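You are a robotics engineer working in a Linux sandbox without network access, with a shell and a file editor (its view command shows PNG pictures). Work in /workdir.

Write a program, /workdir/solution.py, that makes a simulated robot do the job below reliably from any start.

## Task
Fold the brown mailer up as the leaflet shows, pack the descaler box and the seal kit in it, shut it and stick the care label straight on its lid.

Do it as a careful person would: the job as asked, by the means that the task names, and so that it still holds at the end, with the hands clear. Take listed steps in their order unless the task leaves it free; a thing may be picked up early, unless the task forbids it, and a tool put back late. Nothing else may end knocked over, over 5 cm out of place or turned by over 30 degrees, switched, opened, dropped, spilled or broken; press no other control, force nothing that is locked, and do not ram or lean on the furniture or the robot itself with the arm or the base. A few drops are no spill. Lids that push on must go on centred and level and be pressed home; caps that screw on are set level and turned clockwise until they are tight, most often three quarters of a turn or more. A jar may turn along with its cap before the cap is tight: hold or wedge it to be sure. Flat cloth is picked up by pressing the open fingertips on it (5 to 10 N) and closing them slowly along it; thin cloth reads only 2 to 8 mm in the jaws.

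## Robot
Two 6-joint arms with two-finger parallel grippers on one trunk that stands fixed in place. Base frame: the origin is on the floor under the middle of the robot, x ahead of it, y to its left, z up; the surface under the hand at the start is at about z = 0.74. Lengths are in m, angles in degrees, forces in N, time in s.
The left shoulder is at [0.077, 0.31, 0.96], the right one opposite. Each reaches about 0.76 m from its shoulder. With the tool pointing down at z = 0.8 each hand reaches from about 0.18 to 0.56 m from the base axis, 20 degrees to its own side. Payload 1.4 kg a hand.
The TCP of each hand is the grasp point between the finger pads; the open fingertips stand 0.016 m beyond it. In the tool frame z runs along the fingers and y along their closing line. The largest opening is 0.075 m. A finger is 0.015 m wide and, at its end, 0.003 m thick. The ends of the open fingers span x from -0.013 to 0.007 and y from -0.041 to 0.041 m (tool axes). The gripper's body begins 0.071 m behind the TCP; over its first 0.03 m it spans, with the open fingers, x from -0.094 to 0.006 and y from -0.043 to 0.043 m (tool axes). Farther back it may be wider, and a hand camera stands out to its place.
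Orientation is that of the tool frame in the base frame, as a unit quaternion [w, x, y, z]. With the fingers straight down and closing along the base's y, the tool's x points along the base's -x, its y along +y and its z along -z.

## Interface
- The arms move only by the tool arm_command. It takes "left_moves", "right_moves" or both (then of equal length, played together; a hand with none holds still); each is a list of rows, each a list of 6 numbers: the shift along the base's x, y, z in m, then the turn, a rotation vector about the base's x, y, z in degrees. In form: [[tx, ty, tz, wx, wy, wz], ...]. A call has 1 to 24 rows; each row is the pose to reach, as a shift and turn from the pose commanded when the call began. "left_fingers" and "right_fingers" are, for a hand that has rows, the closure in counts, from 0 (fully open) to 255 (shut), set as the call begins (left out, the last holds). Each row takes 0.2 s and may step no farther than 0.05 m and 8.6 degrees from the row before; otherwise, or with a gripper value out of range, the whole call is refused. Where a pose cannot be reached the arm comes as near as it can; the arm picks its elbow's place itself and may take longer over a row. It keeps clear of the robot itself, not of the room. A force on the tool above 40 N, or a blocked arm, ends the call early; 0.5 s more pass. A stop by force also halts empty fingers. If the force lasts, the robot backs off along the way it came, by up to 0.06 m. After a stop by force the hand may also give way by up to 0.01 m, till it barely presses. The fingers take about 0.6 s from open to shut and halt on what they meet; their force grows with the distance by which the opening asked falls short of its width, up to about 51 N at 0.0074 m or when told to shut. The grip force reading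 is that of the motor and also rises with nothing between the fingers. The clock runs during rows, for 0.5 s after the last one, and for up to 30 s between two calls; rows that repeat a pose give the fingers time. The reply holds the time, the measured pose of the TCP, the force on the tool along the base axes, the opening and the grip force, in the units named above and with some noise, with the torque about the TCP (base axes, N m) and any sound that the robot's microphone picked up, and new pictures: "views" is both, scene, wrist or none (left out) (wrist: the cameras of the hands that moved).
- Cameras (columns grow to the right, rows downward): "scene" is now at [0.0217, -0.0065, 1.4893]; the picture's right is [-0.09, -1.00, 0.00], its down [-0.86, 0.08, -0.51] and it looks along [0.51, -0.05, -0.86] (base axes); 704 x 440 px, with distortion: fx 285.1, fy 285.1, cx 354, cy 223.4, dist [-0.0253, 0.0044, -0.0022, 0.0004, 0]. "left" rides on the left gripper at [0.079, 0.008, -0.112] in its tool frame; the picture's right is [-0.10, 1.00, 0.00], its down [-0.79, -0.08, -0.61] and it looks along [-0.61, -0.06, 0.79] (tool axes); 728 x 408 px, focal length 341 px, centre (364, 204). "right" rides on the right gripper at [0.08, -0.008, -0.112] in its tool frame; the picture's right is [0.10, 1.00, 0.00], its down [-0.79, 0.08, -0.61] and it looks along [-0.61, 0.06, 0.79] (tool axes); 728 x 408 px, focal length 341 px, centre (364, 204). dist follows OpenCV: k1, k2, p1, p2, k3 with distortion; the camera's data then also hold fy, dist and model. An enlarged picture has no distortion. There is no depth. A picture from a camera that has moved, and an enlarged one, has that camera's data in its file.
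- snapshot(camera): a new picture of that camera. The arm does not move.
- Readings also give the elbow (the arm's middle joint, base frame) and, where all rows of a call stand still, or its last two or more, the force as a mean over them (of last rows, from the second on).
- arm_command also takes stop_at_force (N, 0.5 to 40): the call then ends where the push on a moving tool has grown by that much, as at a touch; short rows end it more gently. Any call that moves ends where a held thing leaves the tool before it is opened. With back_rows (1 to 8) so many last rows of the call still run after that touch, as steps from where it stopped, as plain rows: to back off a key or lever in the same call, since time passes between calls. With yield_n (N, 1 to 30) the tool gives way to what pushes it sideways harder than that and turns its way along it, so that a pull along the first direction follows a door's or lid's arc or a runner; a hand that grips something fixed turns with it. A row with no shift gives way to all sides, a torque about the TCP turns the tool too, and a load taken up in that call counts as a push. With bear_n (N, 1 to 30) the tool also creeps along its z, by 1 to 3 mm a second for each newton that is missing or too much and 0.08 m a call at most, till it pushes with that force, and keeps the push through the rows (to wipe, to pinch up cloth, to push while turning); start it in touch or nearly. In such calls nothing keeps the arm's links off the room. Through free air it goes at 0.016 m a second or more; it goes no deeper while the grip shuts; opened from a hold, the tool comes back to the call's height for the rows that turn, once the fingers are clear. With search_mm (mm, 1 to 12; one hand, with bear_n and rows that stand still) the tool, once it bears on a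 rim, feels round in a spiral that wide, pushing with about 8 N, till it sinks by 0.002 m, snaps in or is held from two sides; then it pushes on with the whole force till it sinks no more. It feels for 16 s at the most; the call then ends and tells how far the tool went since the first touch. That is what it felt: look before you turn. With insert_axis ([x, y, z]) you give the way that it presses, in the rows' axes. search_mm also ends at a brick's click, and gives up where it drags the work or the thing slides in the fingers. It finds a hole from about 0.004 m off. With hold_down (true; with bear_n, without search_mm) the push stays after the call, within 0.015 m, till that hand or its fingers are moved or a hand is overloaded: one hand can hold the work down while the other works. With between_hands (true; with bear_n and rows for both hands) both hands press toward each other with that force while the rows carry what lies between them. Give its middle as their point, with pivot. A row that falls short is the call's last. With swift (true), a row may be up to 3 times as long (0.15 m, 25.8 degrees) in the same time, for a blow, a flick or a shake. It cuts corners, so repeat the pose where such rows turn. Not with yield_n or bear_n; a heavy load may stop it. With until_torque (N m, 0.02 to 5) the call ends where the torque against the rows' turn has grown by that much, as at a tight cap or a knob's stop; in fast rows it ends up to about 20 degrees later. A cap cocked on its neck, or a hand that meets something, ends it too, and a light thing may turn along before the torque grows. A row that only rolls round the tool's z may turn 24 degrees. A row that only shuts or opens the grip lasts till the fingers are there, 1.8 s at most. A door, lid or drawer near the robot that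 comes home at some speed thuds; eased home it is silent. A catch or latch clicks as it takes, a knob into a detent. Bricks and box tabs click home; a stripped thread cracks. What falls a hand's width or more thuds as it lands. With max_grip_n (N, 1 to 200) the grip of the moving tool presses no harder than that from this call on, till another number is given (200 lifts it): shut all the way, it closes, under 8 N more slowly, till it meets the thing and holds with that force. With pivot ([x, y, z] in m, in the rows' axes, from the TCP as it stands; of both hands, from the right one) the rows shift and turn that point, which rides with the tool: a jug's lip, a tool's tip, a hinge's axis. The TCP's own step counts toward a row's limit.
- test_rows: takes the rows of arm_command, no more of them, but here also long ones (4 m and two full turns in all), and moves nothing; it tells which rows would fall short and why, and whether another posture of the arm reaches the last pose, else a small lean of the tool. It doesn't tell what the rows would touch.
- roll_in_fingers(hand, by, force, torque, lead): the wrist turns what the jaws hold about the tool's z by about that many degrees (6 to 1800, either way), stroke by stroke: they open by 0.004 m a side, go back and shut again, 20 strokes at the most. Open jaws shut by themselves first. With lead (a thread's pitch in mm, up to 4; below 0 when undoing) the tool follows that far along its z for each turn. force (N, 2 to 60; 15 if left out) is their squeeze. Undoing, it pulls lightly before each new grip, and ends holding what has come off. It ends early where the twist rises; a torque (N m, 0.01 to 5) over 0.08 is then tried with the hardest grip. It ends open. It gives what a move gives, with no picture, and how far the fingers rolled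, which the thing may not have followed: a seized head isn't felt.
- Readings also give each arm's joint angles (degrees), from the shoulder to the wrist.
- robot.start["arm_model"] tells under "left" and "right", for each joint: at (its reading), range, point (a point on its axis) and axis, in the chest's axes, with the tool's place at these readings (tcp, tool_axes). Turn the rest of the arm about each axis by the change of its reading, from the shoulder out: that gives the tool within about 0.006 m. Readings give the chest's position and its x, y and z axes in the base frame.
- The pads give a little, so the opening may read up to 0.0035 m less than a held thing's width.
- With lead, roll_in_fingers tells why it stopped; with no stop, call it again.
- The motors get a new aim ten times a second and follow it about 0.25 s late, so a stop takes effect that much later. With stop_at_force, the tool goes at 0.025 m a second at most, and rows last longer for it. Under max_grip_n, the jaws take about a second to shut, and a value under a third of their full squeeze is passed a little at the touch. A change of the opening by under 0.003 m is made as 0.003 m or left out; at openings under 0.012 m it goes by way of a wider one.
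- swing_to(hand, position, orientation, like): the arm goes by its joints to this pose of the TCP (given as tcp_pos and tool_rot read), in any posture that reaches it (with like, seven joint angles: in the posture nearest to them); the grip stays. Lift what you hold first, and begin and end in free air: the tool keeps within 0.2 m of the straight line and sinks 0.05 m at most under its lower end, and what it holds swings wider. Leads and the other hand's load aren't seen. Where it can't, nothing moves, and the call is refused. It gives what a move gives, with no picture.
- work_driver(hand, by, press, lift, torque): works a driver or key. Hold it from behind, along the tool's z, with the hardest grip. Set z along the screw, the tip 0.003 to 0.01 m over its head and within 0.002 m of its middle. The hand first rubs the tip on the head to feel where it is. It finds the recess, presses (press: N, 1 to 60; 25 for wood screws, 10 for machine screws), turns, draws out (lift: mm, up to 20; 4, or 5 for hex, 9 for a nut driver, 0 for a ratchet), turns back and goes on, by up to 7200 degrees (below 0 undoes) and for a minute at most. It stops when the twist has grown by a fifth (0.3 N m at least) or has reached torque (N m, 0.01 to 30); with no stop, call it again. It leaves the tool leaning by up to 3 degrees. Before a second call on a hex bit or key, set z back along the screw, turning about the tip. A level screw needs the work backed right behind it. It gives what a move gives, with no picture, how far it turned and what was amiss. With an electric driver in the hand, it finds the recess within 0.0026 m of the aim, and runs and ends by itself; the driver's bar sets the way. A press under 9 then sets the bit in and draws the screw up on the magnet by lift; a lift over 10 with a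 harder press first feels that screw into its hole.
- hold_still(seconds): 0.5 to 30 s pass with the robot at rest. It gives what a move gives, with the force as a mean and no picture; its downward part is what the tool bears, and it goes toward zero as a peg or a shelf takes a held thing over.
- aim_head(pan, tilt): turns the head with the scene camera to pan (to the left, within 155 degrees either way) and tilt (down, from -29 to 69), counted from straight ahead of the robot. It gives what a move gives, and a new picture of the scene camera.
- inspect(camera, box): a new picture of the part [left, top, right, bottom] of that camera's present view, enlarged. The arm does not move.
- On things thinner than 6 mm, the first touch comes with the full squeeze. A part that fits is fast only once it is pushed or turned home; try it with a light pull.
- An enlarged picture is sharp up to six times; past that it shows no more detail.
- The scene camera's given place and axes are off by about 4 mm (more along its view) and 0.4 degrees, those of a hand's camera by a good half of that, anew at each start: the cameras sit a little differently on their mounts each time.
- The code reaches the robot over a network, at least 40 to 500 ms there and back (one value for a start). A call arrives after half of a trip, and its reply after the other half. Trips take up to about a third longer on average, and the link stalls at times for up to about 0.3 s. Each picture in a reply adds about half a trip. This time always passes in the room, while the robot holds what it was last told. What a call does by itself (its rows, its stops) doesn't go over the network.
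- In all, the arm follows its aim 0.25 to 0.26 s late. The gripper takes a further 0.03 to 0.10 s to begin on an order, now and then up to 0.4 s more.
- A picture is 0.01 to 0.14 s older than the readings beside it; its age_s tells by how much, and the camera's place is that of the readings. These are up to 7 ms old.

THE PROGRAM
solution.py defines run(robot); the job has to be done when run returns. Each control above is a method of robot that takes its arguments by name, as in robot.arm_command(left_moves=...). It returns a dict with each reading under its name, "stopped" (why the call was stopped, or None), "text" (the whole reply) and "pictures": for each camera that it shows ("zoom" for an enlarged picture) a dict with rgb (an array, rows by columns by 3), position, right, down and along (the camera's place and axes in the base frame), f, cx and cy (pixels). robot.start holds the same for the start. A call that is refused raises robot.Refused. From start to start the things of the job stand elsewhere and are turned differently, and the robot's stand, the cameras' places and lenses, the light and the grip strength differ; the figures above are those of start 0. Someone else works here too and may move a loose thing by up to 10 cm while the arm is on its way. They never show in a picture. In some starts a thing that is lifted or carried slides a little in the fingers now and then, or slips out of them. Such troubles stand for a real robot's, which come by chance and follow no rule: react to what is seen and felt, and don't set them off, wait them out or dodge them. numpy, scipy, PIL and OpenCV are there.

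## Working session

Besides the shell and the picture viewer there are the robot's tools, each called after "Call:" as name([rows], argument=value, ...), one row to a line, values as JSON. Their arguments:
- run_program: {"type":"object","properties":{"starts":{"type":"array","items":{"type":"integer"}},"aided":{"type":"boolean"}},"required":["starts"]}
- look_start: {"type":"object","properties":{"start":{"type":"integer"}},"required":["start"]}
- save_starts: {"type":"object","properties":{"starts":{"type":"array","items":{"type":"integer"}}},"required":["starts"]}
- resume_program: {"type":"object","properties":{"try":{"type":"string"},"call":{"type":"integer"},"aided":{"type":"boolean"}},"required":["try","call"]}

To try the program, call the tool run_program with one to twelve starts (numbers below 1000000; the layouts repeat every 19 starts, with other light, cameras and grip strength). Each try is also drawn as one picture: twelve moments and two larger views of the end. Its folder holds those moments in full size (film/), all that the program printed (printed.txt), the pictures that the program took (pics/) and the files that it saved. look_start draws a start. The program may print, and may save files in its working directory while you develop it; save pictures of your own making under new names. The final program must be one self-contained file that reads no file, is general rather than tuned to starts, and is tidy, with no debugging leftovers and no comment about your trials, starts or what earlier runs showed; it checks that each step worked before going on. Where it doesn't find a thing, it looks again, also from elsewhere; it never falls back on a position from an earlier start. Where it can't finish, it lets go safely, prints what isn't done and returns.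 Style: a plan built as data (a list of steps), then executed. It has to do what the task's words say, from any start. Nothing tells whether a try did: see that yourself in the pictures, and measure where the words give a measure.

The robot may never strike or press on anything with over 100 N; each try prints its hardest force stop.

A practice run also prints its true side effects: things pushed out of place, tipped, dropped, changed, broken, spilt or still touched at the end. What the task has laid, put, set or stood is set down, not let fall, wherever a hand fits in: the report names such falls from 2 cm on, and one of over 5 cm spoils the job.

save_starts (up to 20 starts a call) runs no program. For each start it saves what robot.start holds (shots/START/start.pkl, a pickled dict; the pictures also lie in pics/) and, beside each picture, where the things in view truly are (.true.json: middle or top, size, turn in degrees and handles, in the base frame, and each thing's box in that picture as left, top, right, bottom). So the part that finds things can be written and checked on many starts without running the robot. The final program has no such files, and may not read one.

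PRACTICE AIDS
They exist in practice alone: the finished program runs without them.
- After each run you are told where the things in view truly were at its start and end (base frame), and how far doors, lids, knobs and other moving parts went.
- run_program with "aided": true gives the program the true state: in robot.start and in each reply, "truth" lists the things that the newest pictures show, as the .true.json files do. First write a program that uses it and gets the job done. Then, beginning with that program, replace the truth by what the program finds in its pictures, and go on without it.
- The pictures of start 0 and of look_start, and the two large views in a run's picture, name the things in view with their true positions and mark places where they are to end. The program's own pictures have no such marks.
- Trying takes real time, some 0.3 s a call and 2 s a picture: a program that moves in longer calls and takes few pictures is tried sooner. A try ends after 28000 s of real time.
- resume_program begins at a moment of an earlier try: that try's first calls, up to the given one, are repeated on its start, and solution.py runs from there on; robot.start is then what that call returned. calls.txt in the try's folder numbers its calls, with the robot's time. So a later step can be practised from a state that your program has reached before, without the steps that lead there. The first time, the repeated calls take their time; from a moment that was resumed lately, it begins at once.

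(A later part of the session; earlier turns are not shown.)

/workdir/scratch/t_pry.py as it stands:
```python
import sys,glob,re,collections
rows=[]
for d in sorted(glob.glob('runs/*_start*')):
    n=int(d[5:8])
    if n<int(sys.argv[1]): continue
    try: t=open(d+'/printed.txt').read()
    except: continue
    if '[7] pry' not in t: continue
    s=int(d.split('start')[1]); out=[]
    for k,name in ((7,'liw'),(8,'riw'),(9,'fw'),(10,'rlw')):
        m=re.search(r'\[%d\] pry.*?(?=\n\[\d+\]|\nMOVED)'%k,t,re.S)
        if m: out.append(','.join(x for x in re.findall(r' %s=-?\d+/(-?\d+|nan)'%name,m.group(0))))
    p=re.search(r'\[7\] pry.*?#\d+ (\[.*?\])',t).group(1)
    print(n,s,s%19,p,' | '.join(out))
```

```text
truly, at the end (base frame, m): brown mailer middle [0.405, -0.031, 0.741], turned -74.0 degrees; seal kit middle [0.399, -0.003, 0.751], turned -165.0 degrees; care label middle [0.413, -0.051, 0.798], turned -75.0 degrees; care set board middle [0.445, 0.279, 0.744], turned -103.0 degrees; trim ring middle [0.581, 0.49, 0.758], turned -90.0 degrees; trim ring middle [0.581, 0.42, 0.758], turned -90.0 degrees; label feeder middle [0.58, -0.371, 0.777], turned -107.0 degrees; panel dial rack middle [0.621, 0.455, 0.749], turned -90.0 degrees; panel dial middle [0.629, 0.49, 0.756], turned -90.0 degrees; panel dial middle [0.629, 0.42, 0.756], turned -90.0 degrees; brown mailer right front ear middle [0.4, -0.114, 0.768], turned to 89.9 degrees (shut 90.0, open 0.0); brown mailer right wall top middle [0.426, -0.107, 0.799], turned to 90.0 degrees (shut 90.0, open 0.0); brown mailer right outer wall middle [0.426, -0.109, 0.77], turned to 89.6 degrees (shut 90.0, open 0.0); brown mailer right inner wall middle [0.425, -0.104, 0.771], turned to 89.3 degrees (shut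 90.0, open 0.0); brown mailer right lid wing middle [0.424, -0.098, 0.776], turned to 97.0 degrees (shut 90.0, open 0.0); display bezel middle [0.669, 0.455, 0.753], turned -90.0 degrees
truly, parts that move: brown mailer left front ear turns from 90 (shut) to 0 (open) degrees: -0 at the start, -29.3 to 170.8 on the way, 89.9 at the end; brown mailer left inner wall turns from 90 (shut) to 0 (open) degrees: -0.1 at the start, -0.1 to 107.5 on the way, 85.5 at the end; brown mailer left wall top turns from 90 (shut) to 0 (open) degrees: -0.1 at the start, -0.1 to 99.6 on the way, 93.7 at the end; brown mailer left outer wall turns from 90 (shut) to 0 (open) degrees: 0.1 at the start, -0.3 to 90.5 on the way, 89.6 at the end; brown mailer front wall turns from 90 (shut) to 0 (open) degrees: 0 at the start, 0 to 153.8 on the way, 89.3 at the end; brown mailer right front ear turns from 90 (shut) to 0 (open) degrees: 0 at the start, -29.2 to 171.2 on the way, 89.9 at the end; brown mailer left back ear turns from 90 (shut) to 0 (open) degrees: 0 at the start, -30.5 to 169.1 on the way, 90 at the end; brown mailer right wall top turns from 90 (shut) to 0 (open) degrees: -0 at the start, -0 to 102.7 on the way, 90 at the end
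-1.] near 63 in clear the board out of the way
  #223 brown mailer [ 7. -4.  0.] near 130 in make room for folding the walls
  #369 descaler box [-1. -8.  0.] near 62 in pack the seal kit
  #446 brown mailer [ 36. -16.   0.] near 93 in stick the label on the lid
  #446 descaler box [ 47. -13.   0.] near 63 in stick the label on the lid
  #446 seal kit [ 25. -16.   0.] near 63 in stick the label on the lid

============================================================================================================================================================================================================================================================================================================================================================================================================================================================================================================================================================================================================================================================================================================================================================================================================================================================================================================================================================================================================================================================================================================================================================================================================================================================================================================================================================================================================================================================================================================================================================================================================================================================================================================================================================================================================================================================================================================================================================================
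 DONE calls 492 real 1069 sim 1172.8 clicks 2 retries [] box [405. -31. -74.] seal [-29.   2.  11.] y-91 t0 desc [35.  2. 11.] y-89 t0 care [21.  2. 58.] y-1 t3 llw=97 lwt=94 liw=86 rlw=97

start 406: the program ran to its end; ended at 1237 s after 503 calls; force stops 0; side effects: none; picture: runs/118_start406/film.png
truly, at the start (base frame, m): brown mailer middle [0.383, -0.033, 0.741], turned -57.0 degrees; descaler box middle [0.499, 0.327, 0.757], turned 82.0 degrees; brown mailer inside top [0.387, -0.031, 0.742], turned -57.0 degrees; seal kit middle [0.415, 0.335, 0.757], turned 88.0 degrees; care label middle [0.389, -0.364, 0.815], turned -62.0 degrees; brown mailer front wall middle [0.321, -0.074, 0.741], turned to 0.0 degrees (shut 90.0, open 0.0); brown mailer left inner wall middle [0.289, 0.11, 0.741], turned to -0.0 degrees (shut 90.0, open 0.0); brown mailer left wall top middle [0.306, 0.085, 0.741], turned to -0.0 degrees (shut 90.0, open 0.0); brown mailer left outer wall middle [0.323, 0.059, 0.741], turned to -0.0 degrees (shut 90.0, open 0.0); brown mailer right front ear middle [0.376, -0.155, 0.741], turned to -0.0 degrees (shut 90.0, open 0.0); brown mailer left back ear middle [0.39, 0.089, 0.741], turned to 0.0 degrees (shut 90.0, open 0.0); brown mailer left front ear middle [0.268, 0.009, 0.741], turned to -0.0 degrees (shut 90.0, open 0.0); brown mailer right outer wall middle [0.444, -0.125, 0.741], turned to -0.0 degrees (shut 90.0, open 0.0); brown mailer left lid wing middle [0.456, 0.127, 0.741], turned to 0.0 degrees (shut 90.0, open 0.0); brown mailer back wall middle [0.446, 0.008, 0.741], turned to -0.0 degrees (shut 90.0, open 0.0); brown mailer right wall top middle [0.461, -0.151, 0.741], turned to -0.0 degrees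 (shut 90.0, open 0.0)
truly, at the end (base frame, m): brown mailer middle [0.402, -0.008, 0.741], turned -73.0 degrees; seal kit middle [0.397, 0.016, 0.751], turned 16.0 degrees; care label middle [0.414, -0.03, 0.799], turned -74.0 degrees; label feeder middle [0.442, -0.336, 0.777], turned -62.0 degrees; care set board middle [0.457, 0.331, 0.744], turned 85.0 degrees; trim ring middle [0.581, 0.47, 0.758], turned -90.0 degrees; trim ring middle [0.581, 0.54, 0.758], turned -90.0 degrees; panel dial rack middle [0.621, 0.505, 0.749], turned -90.0 degrees; panel dial middle [0.629, 0.47, 0.756], turned -90.0 degrees; panel dial middle [0.629, 0.54, 0.756], turned -90.0 degrees; brown mailer left wall top middle [0.379, 0.067, 0.799], turned to 91.6 degrees (shut 90.0, open 0.0); display bezel middle [0.669, 0.505, 0.753], turned -90.0 degrees; brown mailer left outer wall middle [0.378, 0.069, 0.77], turned to 89.6 degrees (shut 90.0, open 0.0); brown mailer right front ear middle [0.4, -0.091, 0.768], turned to 90.0 degrees (shut 90.0, open 0.0); brown mailer right wall top middle [0.426, -0.084, 0.799], turned to 91.8 degrees (shut 90.0, open 0.0); brown mailer left inner wall middle [0.379, 0.064, 0.771], turned to 87.7 degrees (shut 90.0, open 0.0)
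truly, parts that move: brown mailer front wall turns from 90 (shut) to 0 (open) degrees: 0 at the start, 0 to 153 on the way, 89.3 at the end; brown mailer left inner wall turns from 90 (shut) to 0 (open) degrees: -0 at the start, -0 to 111.4 on the way, 87.7 at the end; brown mailer left wall top turns from 90 (shut) to 0 (open) degrees: -0 at the start, -0 to 95.7 on the way, 91.6 at the end; brown mailer left outer wall turns from 90 (shut) to 0 (open) degrees: -0 at the start, -0.5 to 90.5 on the way, 89.6 at the end; brown mailer right front ear turns from 90 (shut) to 0 (open) degrees: -0 at the start, -27.5 to 172 on the way, 90 at the end; brown mailer left back ear turns from 90 (shut) to 0 (open) degrees: 0 at the start, -27.5 to 167.5 on the way, 90 at the end; brown mailer left front ear turns from 90 (shut) to 0 (open) degrees: -0 at the start, -27.5 to 170.9 on the way, 89.9 at the end; brown mailer right outer wall turns from 90 (shut) to 0 (open) degrees: -0 at the start, -0.3 to 90.5 on the way, 89.6 at the end
 60 0.68

[35] take the hands awayMOVED
  #220 brown mailer [ 38. -30.   0.] near 127 in make room for folding the walls
  #340 brown mailer [-38.   4.   0.] near 96 in make room for packing and shutting
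  #457 brown mailer [ 38. -12.   0.] near 95 in stick the label on the lid
  #457 descaler box [ 48. -10.   0.] near 63 in stick the label on the lid
  #457 seal kit [ 28. -13.   0.] near 71 in stick the label on the lid

============================================================================================================================================================================================================================================================================================================================================================================================================================================================================================================================================================================================================================================================================================================================================================================================================================================================================================================================================================================================================================================================================================================================================================================================================================================================================================================================================================================================================================================================================================================================================================================================================================================================================================================================================================================================================================================================================================================================================================================
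 DONE calls 503 real 1093 sim 1236.7 clicks 2 retries [] box [402.  -8. -73.] seal [-24.   2.  11.] y89 t0 desc [32.  4. 11.] y89 t0 care [25.  5. 59.] y-1 t3 llw=98 rlw=98

start 407: the program ran to its end; ended at 1105 s after 452 calls; force stops 0; side effects: none; picture: runs/118_start407/film.png
truly, at the start (base frame, m): brown mailer middle [0.401, -0.092, 0.741], turned -111.0 degrees; descaler box middle [0.488, 0.298, 0.757], turned -79.0 degrees; brown mailer inside top [0.405, -0.094, 0.742], turned -111.0 degrees; seal kit middle [0.57, 0.318, 0.757], turned -74.0 degrees; care label middle [0.465, -0.409, 0.815], turned -83.0 degrees; brown mailer right front ear middle [0.297, -0.158, 0.741], turned to -0.0 degrees (shut 90.0, open 0.0); brown mailer front wall middle [0.331, -0.065, 0.741], turned to 0.0 degrees (shut 90.0, open 0.0); brown mailer right outer wall middle [0.361, -0.195, 0.741], turned to -0.0 degrees (shut 90.0, open 0.0); brown mailer right wall top middle [0.35, -0.224, 0.741], turned to -0.0 degrees (shut 90.0, open 0.0); brown mailer right inner wall middle [0.339, -0.253, 0.741], turned to -0.0 degrees (shut 90.0, open 0.0); brown mailer right back ear middle [0.434, -0.21, 0.741], turned to 0.0 degrees (shut 90.0, open 0.0); brown mailer left front ear middle [0.368, 0.026, 0.741], turned to -0.0 degrees (shut 90.0, open 0.0); brown mailer back wall middle [0.471, -0.119, 0.741], turned to -0.0 degrees (shut 90.0, open 0.0); brown mailer left outer wall middle [0.441, 0.01, 0.741], turned to -0.0 degrees (shut 90.0, open 0.0); brown mailer left wall top middle [0.452, 0.04, 0.741], turned to -0.0 degrees (shut 90.0, open 0.0); brown mailer left back ear middle [0.505, -0.027, 0.741], turned to 0.0 degrees (shut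 90.0, open 0.0)
truly, at the end (base frame, m): brown mailer middle [0.428, -0.037, 0.741], turned -80.0 degrees; seal kit middle [0.425, -0.01, 0.751], turned 10.0 degrees; care label middle [0.437, -0.06, 0.798], turned -81.0 degrees; label feeder middle [0.525, -0.402, 0.777], turned -83.0 degrees; trim ring middle [0.581, 0.49, 0.758], turned -90.0 degrees; trim ring middle [0.581, 0.42, 0.758], turned -90.0 degrees; care set board middle [0.529, 0.307, 0.744], turned -76.0 degrees; panel dial rack middle [0.621, 0.455, 0.749], turned -90.0 degrees; panel dial middle [0.629, 0.49, 0.756], turned -90.0 degrees; panel dial middle [0.629, 0.42, 0.756], turned -90.0 degrees; brown mailer right front ear middle [0.416, -0.119, 0.768], turned to 89.9 degrees (shut 90.0, open 0.0); brown mailer right wall top middle [0.443, -0.115, 0.799], turned to 91.5 degrees (shut 90.0, open 0.0); brown mailer right outer wall middle [0.443, -0.117, 0.77], turned to 89.6 degrees (shut 90.0, open 0.0); brown mailer right inner wall middle [0.442, -0.112, 0.771], turned to 87.8 degrees (shut 90.0, open 0.0); brown mailer right lid wing middle [0.442, -0.106, 0.776], turned to 97.5 degrees (shut 90.0, open 0.0); display bezel middle [0.669, 0.455, 0.753], turned -90.0 degrees
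truly, parts that move: brown mailer right front ear turns from 90 (shut) to 0 (open) degrees: -0 at the start, -27.5 to 169.6 on the way, 89.9 at the end; brown mailer front wall turns from 90 (shut) to 0 (open) degrees: 0 at the start, 0 to 153.2 on the way, 89.3 at the end; brown mailer right outer wall turns from 90 (shut) to 0 (open) degrees: -0 at the start, -0.1 to 90.5 on the way, 89.6 at the end; brown mailer right wall top turns from 90 (shut) to 0 (open) degrees: -0 at the start, -0 to 103.3 on the way, 91.5 at the end; brown mailer right inner wall turns from 90 (shut) to 0 (open) degrees: -0 at the start, -0 to 107.5 on the way, 87.8 at the end; brown mailer right back ear turns from 90 (shut) to 0 (open) degrees: 0 at the start, -27.5 to 169.2 on the way, 90 at the end; brown mailer left front ear turns from 90 (shut) to 0 (open) degrees: -0 at the start, -27.5 to 170.1 on the way, 89.9 at the end; brown mailer back wall turns from 90 (shut) to 0 (open) degrees: -0 at the start, -0 to 152.8 on the way, 91.1 at the end
. ] -1.5 60 0.66
  #449 [429.8 -43.6 -79.7] e[ 1.8 -6.6  0.3] s0.96 tf=114/88
  label [2.6 3.5 0. ] -1.5 60 0.65

[35] take the hands awayMOVED
  #406 brown mailer [17.  4.  0.] near 94 in stick the label on the lid
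  #406 descaler box [25.  5.  0.] near 65 in stick the label on the lid
  #406 seal kit [11.  4.  0.] near 66 in stick the label on the lid
  #423 care label [-6. -2. 62.] near 45 in stick the label on the lid

============================================================================================================================================================================================================================================================================================================================================================================================================================================================================================================================================================================================================================================================================================================================================================================================================================================================================================================================================================================================================================================================================================================================================================================================================================================================================================================================================================================================================================================================================================================================================================================================================================================================================================================================================================================================================================================================================================================================================================================
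 DONE calls 452 real 973 sim 1105.0 clicks 2 retries [] box [428. -37. -80.] seal [-27.   2.  11.] y90 t0 desc [35.  1. 11.] y92 t0 care [24.  5. 58.] y-1 t3 rlw=98 llw=98

start 408: the program ran to its end; ended at 1475 s after 614 calls; force stops 0; side effects: none; picture: runs/118_start408/film.png
truly, at the start (base frame, m): brown mailer middle [0.472, -0.019, 0.741], turned 130.0 degrees; descaler box middle [0.483, 0.251, 0.757], turned 53.0 degrees; brown mailer inside top [0.469, -0.022, 0.742], turned 130.0 degrees; seal kit middle [0.414, 0.298, 0.757], turned 58.0 degrees; care label middle [0.521, -0.323, 0.815], turned -98.0 degrees; brown mailer right lid wing middle [0.298, -0.044, 0.741], turned to 0.0 degrees (shut 90.0, open 0.0); brown mailer tuck flap middle [0.304, -0.161, 0.741], turned to -0.0 degrees (shut 90.0, open 0.0); brown mailer lid middle [0.358, -0.115, 0.741], turned to -0.0 degrees (shut 90.0, open 0.0); brown mailer right back ear middle [0.353, 0.009, 0.741], turned to 0.0 degrees (shut 90.0, open 0.0); brown mailer back wall middle [0.415, -0.068, 0.741], turned to -0.0 degrees (shut 90.0, open 0.0); brown mailer left lid wing middle [0.419, -0.187, 0.741], turned to 0.0 degrees (shut 90.0, open 0.0); brown mailer right outer wall middle [0.401, 0.065, 0.741], turned to -0.0 degrees (shut 90.0, open 0.0); brown mailer right wall top middle [0.381, 0.089, 0.741], turned to -0.0 degrees (shut 90.0, open 0.0); brown mailer left back ear middle [0.48, -0.141, 0.741], turned to 0.0 degrees (shut 90.0, open 0.0); brown mailer right inner wall middle [0.361, 0.112, 0.741], turned to -0.0 degrees (shut 90.0, open 0.0); care set board middle [0.449, 0.274, 0.744], turned 56.0 degrees
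truly, at the end (base frame, m): brown mailer middle [0.402, -0.01, 0.741], turned -82.0 degrees; seal kit middle [0.403, 0.016, 0.751], turned 7.0 degrees; care label middle [0.406, -0.028, 0.798], turned -82.0 degrees; care set board middle [0.449, 0.274, 0.744], turned 56.0 degrees; trim ring middle [0.581, 0.49, 0.758], turned -90.0 degrees; trim ring middle [0.581, 0.42, 0.758], turned -90.0 degrees; label feeder middle [0.58, -0.331, 0.777], turned -98.0 degrees; panel dial rack middle [0.621, 0.455, 0.749], turned -90.0 degrees; panel dial middle [0.629, 0.49, 0.756], turned -90.0 degrees; panel dial middle [0.629, 0.42, 0.756], turned -90.0 degrees; brown mailer right wall top middle [0.413, -0.088, 0.799], turned to 92.8 degrees (shut 90.0, open 0.0); brown mailer right front ear middle [0.387, -0.091, 0.768], turned to 89.7 degrees (shut 90.0, open 0.0); display bezel middle [0.669, 0.455, 0.753], turned -90.0 degrees; brown mailer left wall top middle [0.391, 0.068, 0.799], turned to 94.9 degrees (shut 90.0, open 0.0); brown mailer right outer wall middle [0.413, -0.09, 0.77], turned to 89.6 degrees (shut 90.0, open 0.0); brown mailer right inner wall middle [0.412, -0.085, 0.771], turned to 86.5 degrees (shut 90.0, open 0.0)
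truly, parts that move: brown mailer right lid wing turns from 90 (shut) to 0 (open) degrees: 0 at the start, -37 to 171.9 on the way, 97.4 at the end; brown mailer tuck flap turns from 90 (shut) to 0 (open) degrees: -0 at the start, -6.2 to 111.1 on the way, 88.1 at the end; brown mailer lid turns from 90 (shut) to 0 (open) degrees: -0 at the start, -7.3 to 91.5 on the way, 91.5 at the end; brown mailer right back ear turns from 90 (shut) to 0 (open) degrees: 0 at the start, -17 to 158 on the way, 89.4 at the end; brown mailer back wall turns from 90 (shut) to 0 (open) degrees: -0 at the start, -0 to 148.5 on the way, 91.1 at the end; brown mailer left lid wing turns from 90 (shut) to 0 (open) degrees: 0 at the start, -4.9 to 172 on the way, 97.4 at the end; brown mailer right outer wall turns from 90 (shut) to 0 (open) degrees: -0 at the start, -0.4 to 90.4 on the way, 89.6 at the end; brown mailer right wall top turns from 90 (shut) to 0 (open) degrees: -0 at the start, -0 to 103.1 on the way, 92.8 at the end
ht lid wing forward
  #517 descaler box [-6. 14.  0.] near 118 in turn the right lid wing forward
  #517 seal kit [-4. 15.  0.] near 72 in turn the right lid wing forward
  #568 brown mailer [ 8. -6.  0.] near 94 in stick the label on the lid
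  #568 descaler box [11. -6.  0.] near 68 in stick the label on the lid
  #585 care label [-6.  2. 62.] near 43 in stick the label on the lid

============================================================================================================================================================================================================================================================================================================================================================================================================================================================================================================================================================================================================================================================================================================================================================================================================================================================================================================================================================================================================================================================================================================================================================================================================================================================================================================================================================================================================================================================================================================================================================================================================================================================================================================================================================================================================================================================================================================================================================================
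 DONE calls 614 real 1237 sim 1474.7 clicks 2 retries ['269 pry up the front wall'] box [402. -10. -82.] seal [-26.   5.  11.] y89 t0 desc [33.  4. 11.] y90 t0 care [18.  1. 58.] y0 t3 llw=97 rlw=97 lwt=95 liw=84

start 409: the program ran to its end; ended at 1466 s after 548 calls; force stops 0; side effects: none; picture: runs/118_start409/film.png
truly, at the start (base frame, m): brown mailer middle [0.319, -0.005, 0.741], turned -75.0 degrees; descaler box middle [0.353, 0.281, 0.757], turned -157.0 degrees; brown mailer inside top [0.323, -0.004, 0.742], turned -75.0 degrees; seal kit middle [0.389, 0.205, 0.757], turned -152.0 degrees; care label middle [0.416, -0.363, 0.815], turned -79.0 degrees; brown mailer right outer wall middle [0.348, -0.111, 0.741], turned to -0.0 degrees (shut 90.0, open 0.0); brown mailer right front ear middle [0.274, -0.119, 0.741], turned to -0.0 degrees (shut 90.0, open 0.0); brown mailer left back ear middle [0.364, 0.109, 0.741], turned to 0.0 degrees (shut 90.0, open 0.0); brown mailer right wall top middle [0.356, -0.141, 0.741], turned to -0.0 degrees (shut 90.0, open 0.0); care set board middle [0.371, 0.243, 0.744], turned -154.0 degrees; brown mailer left inner wall middle [0.274, 0.161, 0.741], turned to -0.0 degrees (shut 90.0, open 0.0); brown mailer left wall top middle [0.282, 0.132, 0.741], turned to -0.0 degrees (shut 90.0, open 0.0); brown mailer left lid wing middle [0.439, 0.125, 0.741], turned to 0.0 degrees (shut 90.0, open 0.0); brown mailer right back ear middle [0.415, -0.08, 0.741], turned to 0.0 degrees (shut 90.0, open 0.0); brown mailer right inner wall middle [0.364, -0.171, 0.741], turned to -0.0 degrees (shut 90.0, open 0.0); brown mailer front wall middle [0.247, -0.024, 0.741], turned to 0.0 degrees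 (shut 90.0, open 0.0)
truly, at the end (base frame, m): brown mailer middle [0.409, -0.024, 0.741], turned -76.0 degrees; seal kit middle [0.404, 0.002, 0.751], turned -167.0 degrees; care label middle [0.418, -0.042, 0.799], turned -77.0 degrees; trim ring middle [0.481, 0.49, 0.758], turned -90.0 degrees; trim ring middle [0.481, 0.42, 0.758], turned -90.0 degrees; care set board middle [0.359, 0.274, 0.744], turned -155.0 degrees; label feeder middle [0.475, -0.352, 0.777], turned -79.0 degrees; panel dial rack middle [0.521, 0.455, 0.749], turned -90.0 degrees; panel dial middle [0.529, 0.49, 0.756], turned -90.0 degrees; panel dial middle [0.529, 0.42, 0.756], turned -90.0 degrees; display bezel middle [0.569, 0.455, 0.753], turned -90.0 degrees; fascia middle [0.641, 0.55, 0.76], turned -90.0 degrees; brown mailer right front ear middle [0.401, -0.106, 0.768], turned to 89.9 degrees (shut 90.0, open 0.0); brown mailer right wall top middle [0.427, -0.1, 0.799], turned to 94.7 degrees (shut 90.0, open 0.0); brown mailer right outer wall middle [0.428, -0.103, 0.77], turned to 89.6 degrees (shut 90.0, open 0.0); brown mailer right inner wall middle [0.427, -0.098, 0.77], turned to 84.6 degrees (shut 90.0, open 0.0)
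truly, parts that move: brown mailer right outer wall turns from 90 (shut) to 0 (open) degrees: -0 at the start, -0.1 to 90.5 on the way, 89.6 at the end; brown mailer right front ear turns from 90 (shut) to 0 (open) degrees: -0 at the start, -30.3 to 167.9 on the way, 89.9 at the end; brown mailer left back ear turns from 90 (shut) to 0 (open) degrees: 0 at the start, -14.9 to 164.8 on the way, 90 at the end; brown mailer right wall top turns from 90 (shut) to 0 (open) degrees: -0 at the start, -0 to 103.4 on the way, 94.7 at the end; brown mailer left inner wall turns from 90 (shut) to 0 (open) degrees: -0 at the start, -0 to 106.1 on the way, 87.4 at the end; brown mailer left wall top turns from 90 (shut) to 0 (open) degrees: -0 at the start, -0 to 98.8 on the way, 91.8 at the end; brown mailer left lid wing turns from 90 (shut) to 0 (open) degrees: 0 at the start, -4.3 to 172 on the way, 98.4 at the end; brown mailer right back ear turns from 90 (shut) to 0 (open) degrees: 0 at the start, -14.9 to 166.8 on the way, 90 at the end
0.] near 136 in make room for folding the walls
  #392 brown mailer [ 1. 29.  0.] near 97 in make room for packing and shutting
  #425 descaler box [ 1. -9.  0.] near 63 in pack the seal kit
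  #502 brown mailer [ 24. -11.   0.] near 97 in stick the label on the lid
  #502 descaler box [32. -8.  0.] near 65 in stick the label on the lid
  #502 seal kit [ 16. -11.   0.] near 73 in stick the label on the lid

============================================================================================================================================================================================================================================================================================================================================================================================================================================================================================================================================================================================================================================================================================================================================================================================================================================================================================================================================================================================================================================================================================================================================================================================================================================================================================================================================================================================================================================================================================================================================================================================================================================================================================================================================================================================================================================================================================================================================================================
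 DONE calls 548 real 1216 sim 1465.5 clicks 2 retries [] box [409. -24. -76.] seal [-26.   1.  11.] y-91 t0 desc [33.  4. 11.] y-89 t0 care [20.  4. 59.] y-1 t3 llw=98 riw=85 rwt=95 rlw=98

start 410: the program ran to its end; ended at 720 s after 302 calls; force stops 0; side effects: cs box is still touched; cs box right dust is still touched; picture: runs/118_start410/film.png
truly, at the start (base frame, m): brown mailer middle [0.279, 0.106, 0.741], turned -106.0 degrees; descaler box middle [0.337, 0.342, 0.758], turned -89.0 degrees; brown mailer inside top [0.283, 0.105, 0.742], turned -106.0 degrees; seal kit middle [0.421, 0.347, 0.758], turned -84.0 degrees; care label middle [0.308, -0.315, 0.815], turned -71.0 degrees; brown mailer right outer wall middle [0.249, 0.001, 0.741], turned to -0.0 degrees (shut 90.0, open 0.0); brown mailer right wall top middle [0.241, -0.03, 0.741], turned to -0.0 degrees (shut 90.0, open 0.0); brown mailer right back ear middle [0.323, -0.008, 0.741], turned to -0.0 degrees (shut 90.0, open 0.0); brown mailer right inner wall middle [0.232, -0.059, 0.741], turned to -0.0 degrees (shut 90.0, open 0.0); brown mailer right front ear middle [0.182, 0.032, 0.741], turned to 0.0 degrees (shut 90.0, open 0.0); brown mailer left inner wall middle [0.326, 0.272, 0.741], turned to -0.0 degrees (shut 90.0, open 0.0); brown mailer right lid wing middle [0.397, -0.025, 0.741], turned to -0.0 degrees (shut 90.0, open 0.0); brown mailer back wall middle [0.352, 0.086, 0.741], turned to -0.0 degrees (shut 90.0, open 0.0); brown mailer left wall top middle [0.318, 0.242, 0.741], turned to -0.1 degrees (shut 90.0, open 0.0); brown mailer left outer wall middle [0.309, 0.212, 0.741], turned to 0.0 degrees (shut 90.0, open 0.0); care set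 board middle [0.379, 0.344, 0.745], turned -87.0 degrees
truly, at the end (base frame, m): brown mailer middle [0.347, 0.034, 0.741], turned -102.0 degrees; descaler box middle [0.336, 0.367, 0.757], turned -89.0 degrees; brown mailer inside top [0.351, 0.033, 0.742], turned -102.0 degrees; seal kit middle [0.42, 0.371, 0.757], turned -84.0 degrees; care label middle [0.308, -0.315, 0.815], turned -71.0 degrees; brown mailer right lid wing middle [0.475, -0.082, 0.758], turned to 49.1 degrees (shut 90.0, open 0.0); brown mailer left outer wall middle [0.37, 0.141, 0.741], turned to 0.0 degrees (shut 90.0, open 0.0); brown mailer front wall middle [0.275, 0.049, 0.75], turned to 18.0 degrees (shut 90.0, open 0.0); brown mailer left front ear middle [0.297, 0.145, 0.749], turned to 0.1 degrees (shut 90.0, open 0.0); brown mailer right back ear middle [0.398, -0.078, 0.741], turned to 0.2 degrees (shut 90.0, open 0.0); brown mailer lid middle [0.492, 0.003, 0.742], turned to -0.9 degrees (shut 90.0, open 0.0); brown mailer back wall middle [0.42, 0.018, 0.741], turned to 0.7 degrees (shut 90.0, open 0.0); brown mailer left wall top middle [0.376, 0.172, 0.741], turned to 1.9 degrees (shut 90.0, open 0.0); brown mailer left back ear middle [0.439, 0.115, 0.741], turned to 0.1 degrees (shut 90.0, open 0.0); brown mailer tuck flap middle [0.562, -0.012, 0.741], turned to -0.3 degrees (shut 90.0, open 0.0); brown mailer left inner wall middle [0.383, 0.201, 0.748], turned to 12.6 degrees (shut 90.0, open 0.0)
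truly, parts that move: brown mailer right outer wall turns from 90 (shut) to 0 (open) degrees: -0 at the start, -0 to 3.1 on the way, 0.2 at the end; brown mailer right wall top turns from 90 (shut) to 0 (open) degrees: -0 at the start, -0 to 22.3 on the way, 7.1 at the end; brown mailer right back ear turns from 90 (shut) to 0 (open) degrees: -0 at the start, -0 to 0.3 on the way, 0.2 at the end; brown mailer right inner wall turns from 90 (shut) to 0 (open) degrees: -0 at the start, -0 to 16 on the way, 2.8 at the end; brown mailer right front ear turns from 90 (shut) to 0 (open) degrees: 0 at the start, 0 to 0 on the way, 0 at the end; brown mailer left inner wall turns from 90 (shut) to 0 (open) degrees: -0 at the start, -0.1 to 33 on the way, 12.6 at the end; brown mailer right lid wing turns from 90 (shut) to 0 (open) degrees: -0 at the start, -0 to 56 on the way, 49.1 at the end; brown mailer back wall turns from 90 (shut) to 0 (open) degrees: -0 at the start, -0.1 to 0.9 on the way, 0.7 at the end
49.3   30.2 -102.3] e[ 2.3 -3.8 -0.3] s0.97 bw=0/1
MOVED
  #52 descaler box [-1. 25. -1.] near 74 in clear the board out of the way
  #52 seal kit [-1. 24. -1.] near 76 in clear the board out of the way
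  #52 care set board [-1. 25. -1.] near 65 in clear the board out of the way

============================================================================================================================================================================================================================================================================================================================================================================================================================================================================================================================================================================================================================================================================================================================================================================================================================================================================================================================================================================================================================================================================================================================================================================================================================================================================================================================================================================================================================================================================================================================================================================================================================================================================================================================================================================================================================================================================================================================================================================
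 TROUBLE in [11] raise the lid: the back wall does not stay where it was folded calls 302 real 657 sim 719.5 clicks 0 retries ['220 raise the lid', '261 raise the lid'] box [ 347.   34. -102.] seal [-345.    1.   17.] y18 t0 desc [-323.  -80.   17.] y13 t0 care [349.  34.  75.] y31 t0 fw=18 liw=13 rlw=49 rwt=7 riw=3

start 411: the program ran to its end; ended at 1220 s after 486 calls; force stops 0; side effects: none; picture: runs/118_start411/film.png
truly, at the start (base frame, m): brown mailer middle [0.467, -0.096, 0.741], turned -123.0 degrees; descaler box middle [0.576, 0.266, 0.757], turned -173.0 degrees; brown mailer inside top [0.47, -0.098, 0.742], turned -123.0 degrees; seal kit middle [0.589, 0.183, 0.757], turned -168.0 degrees; care label middle [0.466, -0.467, 0.815], turned -83.0 degrees; brown mailer right front ear middle [0.352, -0.139, 0.741], turned to -0.0 degrees (shut 90.0, open 0.0); brown mailer right outer wall middle [0.407, -0.188, 0.741], turned to -0.0 degrees (shut 90.0, open 0.0); brown mailer right wall top middle [0.39, -0.215, 0.741], turned to -0.0 degrees (shut 90.0, open 0.0); brown mailer right inner wall middle [0.374, -0.24, 0.741], turned to -0.0 degrees (shut 90.0, open 0.0); brown mailer front wall middle [0.404, -0.055, 0.741], turned to 0.0 degrees (shut 90.0, open 0.0); brown mailer left front ear middle [0.458, 0.026, 0.741], turned to -0.0 degrees (shut 90.0, open 0.0); brown mailer right back ear middle [0.475, -0.218, 0.741], turned to 0.0 degrees (shut 90.0, open 0.0); brown mailer back wall middle [0.53, -0.136, 0.741], turned to -0.0 degrees (shut 90.0, open 0.0); brown mailer left outer wall middle [0.526, -0.003, 0.741], turned to -0.0 degrees (shut 90.0, open 0.0); brown mailer left wall top middle [0.543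, 0.023, 0.741], turned to -0.0 degrees (shut 90.0, open 0.0); brown mailer left inner wall middle [0.56, 0.049, 0.741], turned to -0.0 degrees (shut 90.0, open 0.0)
truly, at the end (base frame, m): brown mailer middle [0.426, -0.046, 0.741], turned -78.0 degrees; seal kit middle [0.422, -0.019, 0.751], turned -168.0 degrees; care label middle [0.435, -0.069, 0.798], turned -79.0 degrees; label feeder middle [0.525, -0.46, 0.777], turned -83.0 degrees; trim ring middle [0.631, 0.44, 0.758], turned -90.0 degrees; brown mailer right front ear middle [0.417, -0.128, 0.768], turned to 89.9 degrees (shut 90.0, open 0.0); brown mailer right wall top middle [0.443, -0.123, 0.799], turned to 92.1 degrees (shut 90.0, open 0.0); trim ring middle [0.631, 0.37, 0.758], turned -90.0 degrees; brown mailer right outer wall middle [0.443, -0.125, 0.77], turned to 89.6 degrees (shut 90.0, open 0.0); brown mailer right inner wall middle [0.442, -0.12, 0.771], turned to 87.2 degrees (shut 90.0, open 0.0); brown mailer right lid wing middle [0.441, -0.114, 0.776], turned to 98.0 degrees (shut 90.0, open 0.0); care set board middle [0.582, 0.224, 0.744], turned -171.0 degrees; panel dial rack middle [0.671, 0.405, 0.749], turned -90.0 degrees; panel dial middle [0.679, 0.44, 0.756], turned -90.0 degrees
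truly, parts that move: brown mailer right front ear turns from 90 (shut) to 0 (open) degrees: -0 at the start, -34.2 to 171.8 on the way, 89.9 at the end; brown mailer right outer wall turns from 90 (shut) to 0 (open) degrees: -0 at the start, -0.4 to 90.5 on the way, 89.6 at the end; brown mailer right wall top turns from 90 (shut) to 0 (open) degrees: -0 at the start, -0 to 102.8 on the way, 92.1 at the end; brown mailer right inner wall turns from 90 (shut) to 0 (open) degrees: -0 at the start, -0 to 107.6 on the way, 87.2 at the end; brown mailer front wall turns from 90 (shut) to 0 (open) degrees: 0 at the start, 0 to 155 on the way, 89.3 at the end; brown mailer left front ear turns from 90 (shut) to 0 (open) degrees: -0 at the start, -34.2 to 171.7 on the way, 89.9 at the end; brown mailer right back ear turns from 90 (shut) to 0 (open) degrees: 0 at the start, -15.6 to 169.2 on the way, 90 at the end; brown mailer back wall turns from 90 (shut) to 0 (open) degrees: -0 at the start, -0 to 148.3 on the way, 91.1 at the end
ox [36. 48.  0.] near 66 in stick the label on the lid
  #440 seal kit [27. 48.  0.] near 64 in stick the label on the lid
  #457 care label [-6. -2. 64.] near 43 in stick the label on the lid
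  #459 care label [-32. 399. -19.] near 46 in stick the label on the lid
  #462 care label [ 12.   4. -48.] near 44 in stick the label on the lid
  #463 care label [-4. -3. -8.] near 42 in stick the label on the lid

============================================================================================================================================================================================================================================================================================================================================================================================================================================================================================================================================================================================================================================================================================================================================================================================================================================================================================================================================================================================================================================================================================================================================================================================================================================================================================================================================================================================================================================================================================================================================================================================================================================================================================================================================================================================================================================================================================================================================================================
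 DONE calls 486 real 1069 sim 1220.0 clicks 2 retries [] box [426. -46. -78.] seal [-27.   2.  11.] y-90 t0 desc [28.  0. 11.] y-90 t0 care [24.  4. 58.] y-1 t3 lwt=95 liw=84 rlw=98 llw=97
```

```bash
cd /workdir; sed -n '/\[33\]/,/MOVED/p' runs/118_start401/printed.txt | cut -c1-220; cat scratch/t_l2.py; python3 scratch/t_l2.py 118.401 118.400 118.402 118.411 2>&1 | cut -c1-400; python3 scratch/t_pry.py 118
```

```text
[33] stick the label on the lid  #434 [395.  -56.7 -75.6] e[-1.   1.3 -0.6] s0.96 tf=111/88
  label [ 2.  -2.1  0. ] 0.6 78 1.0
  label [-89.  132.1   0. ] 0.0 78 0
  peel_label (True, (0, 40), array([ 317.9, -423.8,  -99.3]))
  #460 [395.3 -57.9 -75.6] e[-0.7  0.1 -0.6] s0.95 tf=111/88
  label [-72.5  83.6   0. ] -4.0 60 0
Trying again to stick the label on the lid, as the care label is not to be seen.
  #484 [394.8 -57.6 -75.5] e[-1.2  0.4 -0.5] s0.96 tf=112/88
  goal [383. -29. -91.] [101. 152.  88.] [31. 42. 71. 33.] [53. 47. 45. 49.] 0.05 now 5.28
  #491 [381.1 -30.8 -89.1] e[-0.9  1.2 -0.1] s0.96 tf=113/88
  goal [383. -28. -91.] [100. 152.  88.] [31. 42. 71. 34.] [53. 47. 45. 49.] 0.05 now 0.06
Trying again to stick the label on the lid, as the care label is not to be seen.
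  #519 [381.2 -32.7 -89.1] e[-0.8 -0.7 -0.1] s0.94 tf=113/88
  goal [383. -27. -92.] [ 98. 150.  88.] [33. 40. 70. 34.] [49. 49. 45. 49.] 0.05 now 0.07
MOVED
 TROUBLE in [33] stick the label on the lid: the care label is not to be seen calls 542 real 1182 sim 1400.4 clicks 2 retries ['481 stick the label on the lid', '516 stick the label on the lid'] box [382. -32. -89.] seal
exec(open('/workdir/tools/L.py').read())
for rid in sys.argv[1:]:
  D=dev(rid); F0=None; o=[]; Fd0=None; on=0
  for n,step,name,k,r,meas,goal in D['log']:
    t={x['name']:x for x in r.get('truth') or []}; L=t.get('care label'); Fd=t.get('label feeder')
    if 'stick' in step and name=='snapshot': on+=1
    if 'stick' in step and name=='arm_command' and L and on==1:
        c=np.array(L['centre'])*1000-TABLE_TOP
        if F0 is None: F0=Frame(*c[:2],L['yaw'])
        jaw=r['right_grip_width']*1000; p=F0.into(meas[1][0]+meas[1][1]@(FINGERTIP+(0,-jaw/2,0))); l=F0.into(c)
        o.append(f"w{jaw:.0f} tip{p[1]:.0f},{p[2]-75:.0f} L{l[0]:.0f},{l[1]:.0f},{l[2]-75:.0f} y{wrap(L['yaw']-F0.yaw):.0f} t{L['tilt']}"+(' FD' if Fd and Fd['tilt']>0 else ''))
  print(rid,' | '.join(o[1:]))
118.401 w26 tip-18,1 L-0,1,3 y0 t0 | w17 tip-15,4 L-0,2,5 y0 t0 | w17 tip-18,-1 L0,0,2 y0 t0 | w8 tip-17,1 L1,1,3 y0 t8 | w8 tip-19,-1 L1,0,2 y0 t5 | w0 tip-20,70 L9,-3,-55 y0 t58
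118.400 w26 tip-9,-2 L0,0,0 y0 t0 | w17 tip-9,1 L0,0,2 y0 t0 | w17 tip-9,-2 L0,0,1 y0 t0 | w8 tip-8,1 L0,0,2 y0 t0 | w8 tip-10,-3 L0,0,0 y0 t0 | w0 tip-14,68 L2,-6,62 y0 t23
118.402 w26 tip-18,-2 L0,0,0 y0 t0 | w17 tip-17,2 L0,0,1 y0 t0 | w17 tip-18,-0 L0,0,0 y0 t0 | w8 tip-16,3 L0,0,2 y0 t0 | w8 tip-18,-2 L0,0,0 y0 t0 | w0 tip-22,68 L1,-6,61 y0 t19
118.411 w26 tip-17,-1 L0,0,0 y0 t0 | w17 tip-17,3 L0,0,1 y0 t0 | w17 tip-17,1 L0,0,0 y0 t0 | w8 tip-15,4 L0,0,2 y0 t0 | w8 tip-17,-1 L0,0,0 y0 t0 | w0 tip-21,69 L1,-6,64 y-1 t8
118 400 1 [366.3   2.4 -98.7] 11 | 5 | 16 | 19
118 401 2 [384.8 -81.5 -93.4] 12 | 10 | 0,20 | 20
118 402 3 [395.7  -2.4 -96.4] 5 | 10 | 15 | 22
118 403 4 [359.3 -63.7 -95.3] 14 | 7 | 14 | 19
118 404 5 [377.4  22.  -93.1] 11 | 5 | 20 | 22
118 405 6 [365.5 -12.9 -96.7] 9 | 5 | 15 | 22
118 406 7 [359.2  36.9 -96.8] 12 | -0,10 | 15 | 22
118 407 8 [413.3 -50.9 -93.7] 12 | 6 | 19 | 21
118 408 9 [397.  -19.2 -90. ] 8 | 5 | 0,0,0,2,14 | 20
118 409 10 [363.6 -44.8 -91.5] 5 | 11 | 1,23 | 19
118 410 11 [ 346.4   32.1 -103.1] 13 | 3 | 18 | 20
118 411 12 [401.9 -30.9 -93. ] 9 | 11 | 15 | 22
```

```bash
cd /workdir && sed -n '/\[3\]/,/MOVED/p' runs/118_start410/printed.txt | cut -c1-220
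```

```text
[3] clear the board out of the way  edge_to_shove [385.8 283.6 -87.1]
  #60 [ 282.2  103.4 -106. ] e[ 3.2 -3.6 -0. ] s0.91 

[4] slide the blank to where both hands reach it  goal [ 347.   30. -102.] [ 1. 92. 41.] [84. 14. 28. 20.] [94. 10. 58. 97.] 3.74 now 29.08
  #71 [ 323.8   49.2 -104. ] e[ 2.8 -2.8  0. ] s0.96 
  #80 [ 346.4   31.9 -103.1] e[ 2.4 -3.1 -0.1] s0.96 
  #84 [ 346.4   31.9 -103.1] e[ 2.4 -3.1 -0.1] s0.96 
  goal [ 344.4   28.9 -102.1] [ 0. 89. 38.] [87. 11. 26. 16.] [ 93.   8.  56. 104.] 4.10 now 4.42

[5] measure the arms cal 1.0>0.5 cal 1.8>1.1 cal 2.4>1.8 cal 0.9>0.4 cal 2.1>1.1 cal 1.0>0.7 cal 1.8>0.6 cal 0.4>0.4 touch 1.4>1.2  #108 [ 346.4   31.8 -103.1] e[ 2.4 -3.2 -0.1] s0.96 
 cal 1.3>0.6 cal 1.2>0.6 cal 0.9>0.7 cal 1.0>0.5 cal 1.6>0.9 cal 2.5>1.5 cal 2.0>0.5 cal 1.0>0.7 touch 1.3>1.1  #132 [ 346.4   31.9 -103.1] e[ 2.4 -3.1 -0.1] s0.95 

[6] bring the hands to the blank
[7] pry up the left side flap  #138 [ 346.4   32.1 -103.1] e[ 2.4 -2.9 -0.1] s0.95 
  #148 [ 346.5   32.2 -103.1] e[ 2.5 -2.8 -0.1] s0.96 liw=16/13

[8] pry up the right side flap  #151 [ 346.7   32.2 -103.1] e[ 2.7 -2.8 -0.1] s0.96 
  #155 [ 346.4   32.  -103. ] e[ 2.4 -3.  -0. ] s0.96 
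  #165 [ 346.3   32.3 -103.1] e[ 2.3 -3.7 -0.1] s0.97 riw=9/3

[9] pry up the front wall  #176 [ 347.5   32.1 -102.5] e[ 2.5 -3.9 -0.5] s0.97 fw=15/18

[10] pry up the right lid wing  #186 [ 347.4   32.2 -102.3] e[ 2.4 -3.8 -0.3] s0.97 rlw=20/20

[11] raise the lid  #189 [ 347.5   32.4 -102.3] e[ 2.5 -3.6 -0.3] s0.97 
  #193 [ 347.5   32.1 -102.3] e[ 2.5 -3.9 -0.3] s0.96 
  #202 [ 347.7   31.8 -102.3] e[ 2.7 -3.2 -0.3] s0.96 bw=0/1 rlw=23/44
  #211 [ 347.9   31.6 -102.2] e[ 2.9 -3.4 -0.2] s0.97 bw=0/1 rlw=25/46
  #220 [ 348.1   31.4 -102.2] e[ 2.1 -3.6 -0.2] s0.96 bw=0/1 rlw=26/48
Trying again to raise the lid, as the back wall does not stay where it was folded.
  #228 [ 348.2   31.6 -102.3] e[ 2.2 -3.4 -0.3] s0.96 
  goal [ 344.2   31.6 -102.3] [ 0. 88. 38.] [86. 10. 29. 17.] [ 93.   8.  54. 104.] 4.07 now 4.56
  #234 [ 348.2   31.2 -102.3] e[ 2.2 -3.8 -0.3] s0.97 
  #243 [ 348.3   31.2 -102.3] e[ 2.3 -3.8 -0.3] s0.96 bw=0/0 rlw=23/46
  #252 [ 348.5   31.1 -102.3] e[ 2.5 -3.9 -0.3] s0.96 bw=0/1 rlw=31/49
  #261 [ 348.8   31.  -102.3] e[ 2.8 -4.  -0.3] s0.96 bw=0/1 rlw=33/49
Trying again to raise the lid, as the back wall does not stay where it was folded.
  #269 [ 348.8   31.1 -102.3] e[ 2.8 -3.9 -0.3] s0.96 
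  goal [ 343.   31. -102.] [ 1. 88. 37.] [87.  9. 28. 17.] [ 91.   7.  55. 105.] 4.09 now 4.74
  #275 [ 348.8   30.9 -102.3] e[ 2.8 -3.1 -0.3] s0.96 
  #284 [ 349.1   30.7 -102.3] e[ 2.1 -3.3 -0.3] s0.97 bw=0/1
  #293 [ 349.1   30.4 -102.3] e[ 2.1 -3.6 -0.3] s0.97 bw=0/1
  #302 [ 349.3   30.2 -102.3] e[ 2.3 -3.8 -0.3] s0.97 bw=0/1
MOVED
```

```bash
cd /workdir && grep -h -A3 "^\[33\]" runs/118_start4*/printed.txt | grep -E "label \[|peel" | cut -c1-120 | paste - - - ; sed -n '/^def find_label/,$p' src/d_vision.py; grep -n "LABEL\b.*=\|FEEDER.*=" src/a_geometry.py src/d_vision.py; ls runs/118_start401/pics | tail -30 | head -12; grep -n snapshot runs/118_start401/calls.txt | tail -3
```

```text
  label [2.8 2.4 0. ] 0.5 78 0.71	  label [-26.6 341.4   0. ] -15.4 23 0.4	  peel_label (True, (28, 22), array([ 430.3, -334.5,  -98.6]))
  label [ 2.  -2.1  0. ] 0.6 78 1.0	  label [-89.  132.1   0. ] 0.0 78 0	  peel_label (True, (0, 40), array([ 317.9, -423.8,  -99.3]))
  label [ 0.9 -5.4  0. ] 1.8 79 0.71	  label [  8.6 110.3   0. ] -0.4 89 0.44	  peel_label (True, (0, 16), array([ 537.3, -335.4,  -82.7]))
  label [-4.9 -6.4  0. ] 0.3 79 0.79	  label [ 35.9 -82.8   0. ] 0.0 79 0	  peel_label (True, (-15, 16), array([ 489.5, -387.6, -126.5]))
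  label [-0.  -1.4  0. ] 0.6 79 0.97	  label [-82.4 177.8   0. ] 0.0 79 0	  peel_label (True, (0, 22), array([ 473.6, -274.2, -115.5]))
  label [-0.  -1.8  0. ] 1.7 78 0.88	  label [148.   72.4   0. ] 0.0 78 0	  peel_label (True, (0, 22), array([ 523.9, -348.4, -107.2]))
  label [ 0.7 -7.6  0. ] 2.3 80 0.73	  label [141.8 292.3   0. ] -13.8 80 0.35	  peel_label (True, (0, 16), array([ 379.2, -357. ,  -61.9]))
  label [ 1.5 -6.3  0. ] 2.0 79 0.75	  label [199.9  35.4   0. ] 2.0 79 0	  peel_label (True, (0, 16), array([ 466. , -413.1,  -83.1]))
  label [3.8 0.7 0. ] 0.8 78 0.64	  label [ 10.2 135.6   0. ] 2.6 78 0.41	  peel_label (True, (28, 16), array([ 520.8, -319.9,  -98.3]))
  label [ 0.9 -2.   0. ] 1.6 79 0.6	  label [ 49.7 122.2   0. ] 1.9 84 0.39	  peel_label (True, (15, 16), array([ 417.9, -358.6,  -78.9]))
  label [ 2.2 -4.7  0. ] 1.2 79 0.78	  label [  2.6 137.3   0. ] -0.9 80 0.42	  peel_label (True, (0, 16), array([ 463.9, -463.1,  -83.3]))
def find_label(view, table):
    """The white label on its dark feeder, with v toward the feeder."""
    seen = hues(view, table)
    white = np.where(seen.light < -.45, ramp(seen.light, -.45, .2), np.maximum(ramp(seen.pink, .02, .02), -.3))
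    dark = -ramp(seen.light, -.55, .2)

    def score(pose):
        label = block_faces(Frame(*pose), LABEL, FEEDER.height)
        return overlap(view, white - dark, label) + overlap(view, dark, label + block_faces(feeder_of(Frame(*pose)), FEEDER, 0))

    found = []
    for feeder in islice(densest(view, dark * outline(bare_table(seen)), 50, FEEDER.height), 4):
        climbs = [climb(score, Frame(*feeder[:2], yaw).shifted(0, -LABEL_TO_FEEDER).pose, (1, 1, 1), (8, 3, 1))
                  for yaw in range(0, 360, 45)]
        found += [refind_label(view, Frame(*pose), FEEDER.height, .1) for pose, _ in sorted(climbs, key=lambda each: -each[1])[:3]]
    return max(found, key=lambda each: each.share)


def sharpness(view):
    """High on the edges and corrugated rims of the card, a little below zero on its faces."""
    slope = np.tanh(np.hypot(*np.gradient(hues(view).light)) / .08)
    return 2 * cv2.GaussianBlur(slope, (0, 0), 1.3) - cv2.GaussianBlur(slope, (0, 0), 5) - .25


def visible_edges(view, faces):
    lines = np.zeros(view.rgb.shape[:2], np.uint8)
    for face in sorted(faces, key=lambda face: -np.linalg.norm(face.mean(0) - view.place)):
        corners = [np.int32(8 * np.clip(view.project(face) - .5, -9999, 9999))]
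        cv2.polylines(cv2.fillPoly(lines, corners, 0, shift=3), corners, True, 1, 2, shift=3)
    return lines


def unhidden(view, balls):
    """The pixels that none of these balls hides."""
    mask = np.ones(view.rgb.shape[:2], np.uint8)
    for at, radius in balls:
        depth = (at - view.place) @ view.axes[:, 2]
        if depth > 2 * radius:
            cv2.circle(mask, np.int32(view.project(at)).tolist(), int(radius * view.focal[0] / depth), 0, -1)
    return mask


def card_on_table(view, table, on_table, balls):
    """Card evidence for the unhidden pixels that have the table top behind them."""
    rows, columns = view.rgb.shape[:2]
    pixels = grid(np.arange(rows), np.arange(columns))[:, ::-1] + .5
    return card_evidence(hues(view, table)) * unhidden(view, balls) * on_table(view.onto(pixels, 0)).reshape(rows, columns)


def find_mailer(view, table, on_table, balls, frame, angles, worked, locked):
    """The mailer near where it was, with the creases just worked on as expected or anywhere else.

    Returns its frame, its angles and how well card fills its outline.
    """
    small, clear = view.shrunk(2), unhidden(view, balls)
    evidence, edges = card_on_table(small, table, on_table, balls), sharpness(view) * clear
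    loose = worked + [name for name in angles if name not in worked and name not in locked]
    ranges = [CREASE_RANGES[name.split()[-1]] for name in worked]
    usual = vec(*frame.pose, *(angles[name] for name in loose))

    def angles_of(values):
        return {**angles, **dict(zip(loose, values[3:]))}

    def faces(values):
        return mailer_faces(Frame(*values[:3]), angles_of(values))

    def score(values):
        if any(not low <= angle <= high for angle, (low, high) in zip(values[3:], ranges)):
            return -np.inf
        shape = faces(values)
        return overlap(small, evidence, shape) + (edges[visible_edges(view, shape) > 0].sum() - np.abs(values - usual)[3:].sum()) / 2

    values = usual
    for _ in range(2):
        values, _ = climb(score, values, [.7, .7, .5] + [0] * len(loose), (16, 6, 2, 1))
        for index, (low, high) in enumerate(ranges, 3):
            trials = np.tile(values, ((high - low) // 3 + 1, 1))
            trials[:, index] = np.linspace(low, high, len(trials))
            values = max([values, *trials], key=score)
    values, top = climb(score, values, [.5, .5, .3] + [1] * len(loose), (4, 2, 1))
    fitted = fit_rim(np.where(clear, lit_warmth(view), np.nan), .06, lambda values: (view, faces(values)), values,
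                     vec(3, 3, 2, *[1.5] * len(loose)), (5, 3, 2)).values
    # The rim gives the finer measure, except of creases that show by their edges within the outline.
    kept = [index < 3 or score(np.where(pick, fitted, values)) > top - 150 for index, pick in enumerate(np.eye(len(values)))]
    values = np.where(kept, fitted, values)
    inside = evidence[cover(small, faces(values)) * unhidden(small, balls) > 0]
    return Frame(*values[:3]), angles_of(values), ((inside > .5).sum() - 8 * (inside < -.5).sum()) / max(len(inside), 1)


def find_moved_mailer(view, table, on_table, balls, frame, angles):
    """Roughly where the mailer lies after it was pushed a hand's width or so."""
    evidence, edges = card_on_table(view, table, on_table, balls), sharpness(view) * unhidden(view, balls)
    shape = mailer_faces(Frame(0, 0, 0), angles)

    def score(pose):
        faces = [Frame(*pose).out(face) for face in shape]
        return overlap(view, evidence, faces) + 2 * edges[visible_edges(view, faces) > 0].sum()

    seeds = sorted(frame.pose + grid(np.arange(-100, 101, 25), np.arange(-100, 101, 25), [-30, 0, 30]), key=score)
    return Frame(*max((climb(score, seed, (2, 2, 2)) for seed in seeds[-6:]), key=lambda found: found[1])[0])
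src/d_vision.py:9:LABEL, FEEDER, LABEL_TO_FEEDER = Block(80, 46, 0), Block(120, 118, 75), 60
src/d_vision.py:233:        found += [refind_label(view, Frame(*pose), FEEDER.height, .1) for pose, _ in sorted(climbs, key=lambda each: -each[1])[:3]]
563_zoom.json
563_zoom.png
566_scene.json
566_scene.png
567_zoom.json
567_zoom.png
570_scene.json
570_scene.png
571_zoom.json
571_zoom.png
576_zoom.json
576_zoom.png
343:343 947.0 s snapshot
437:437 1187.4 s snapshot
445:445 1200.4 s snapshot
```

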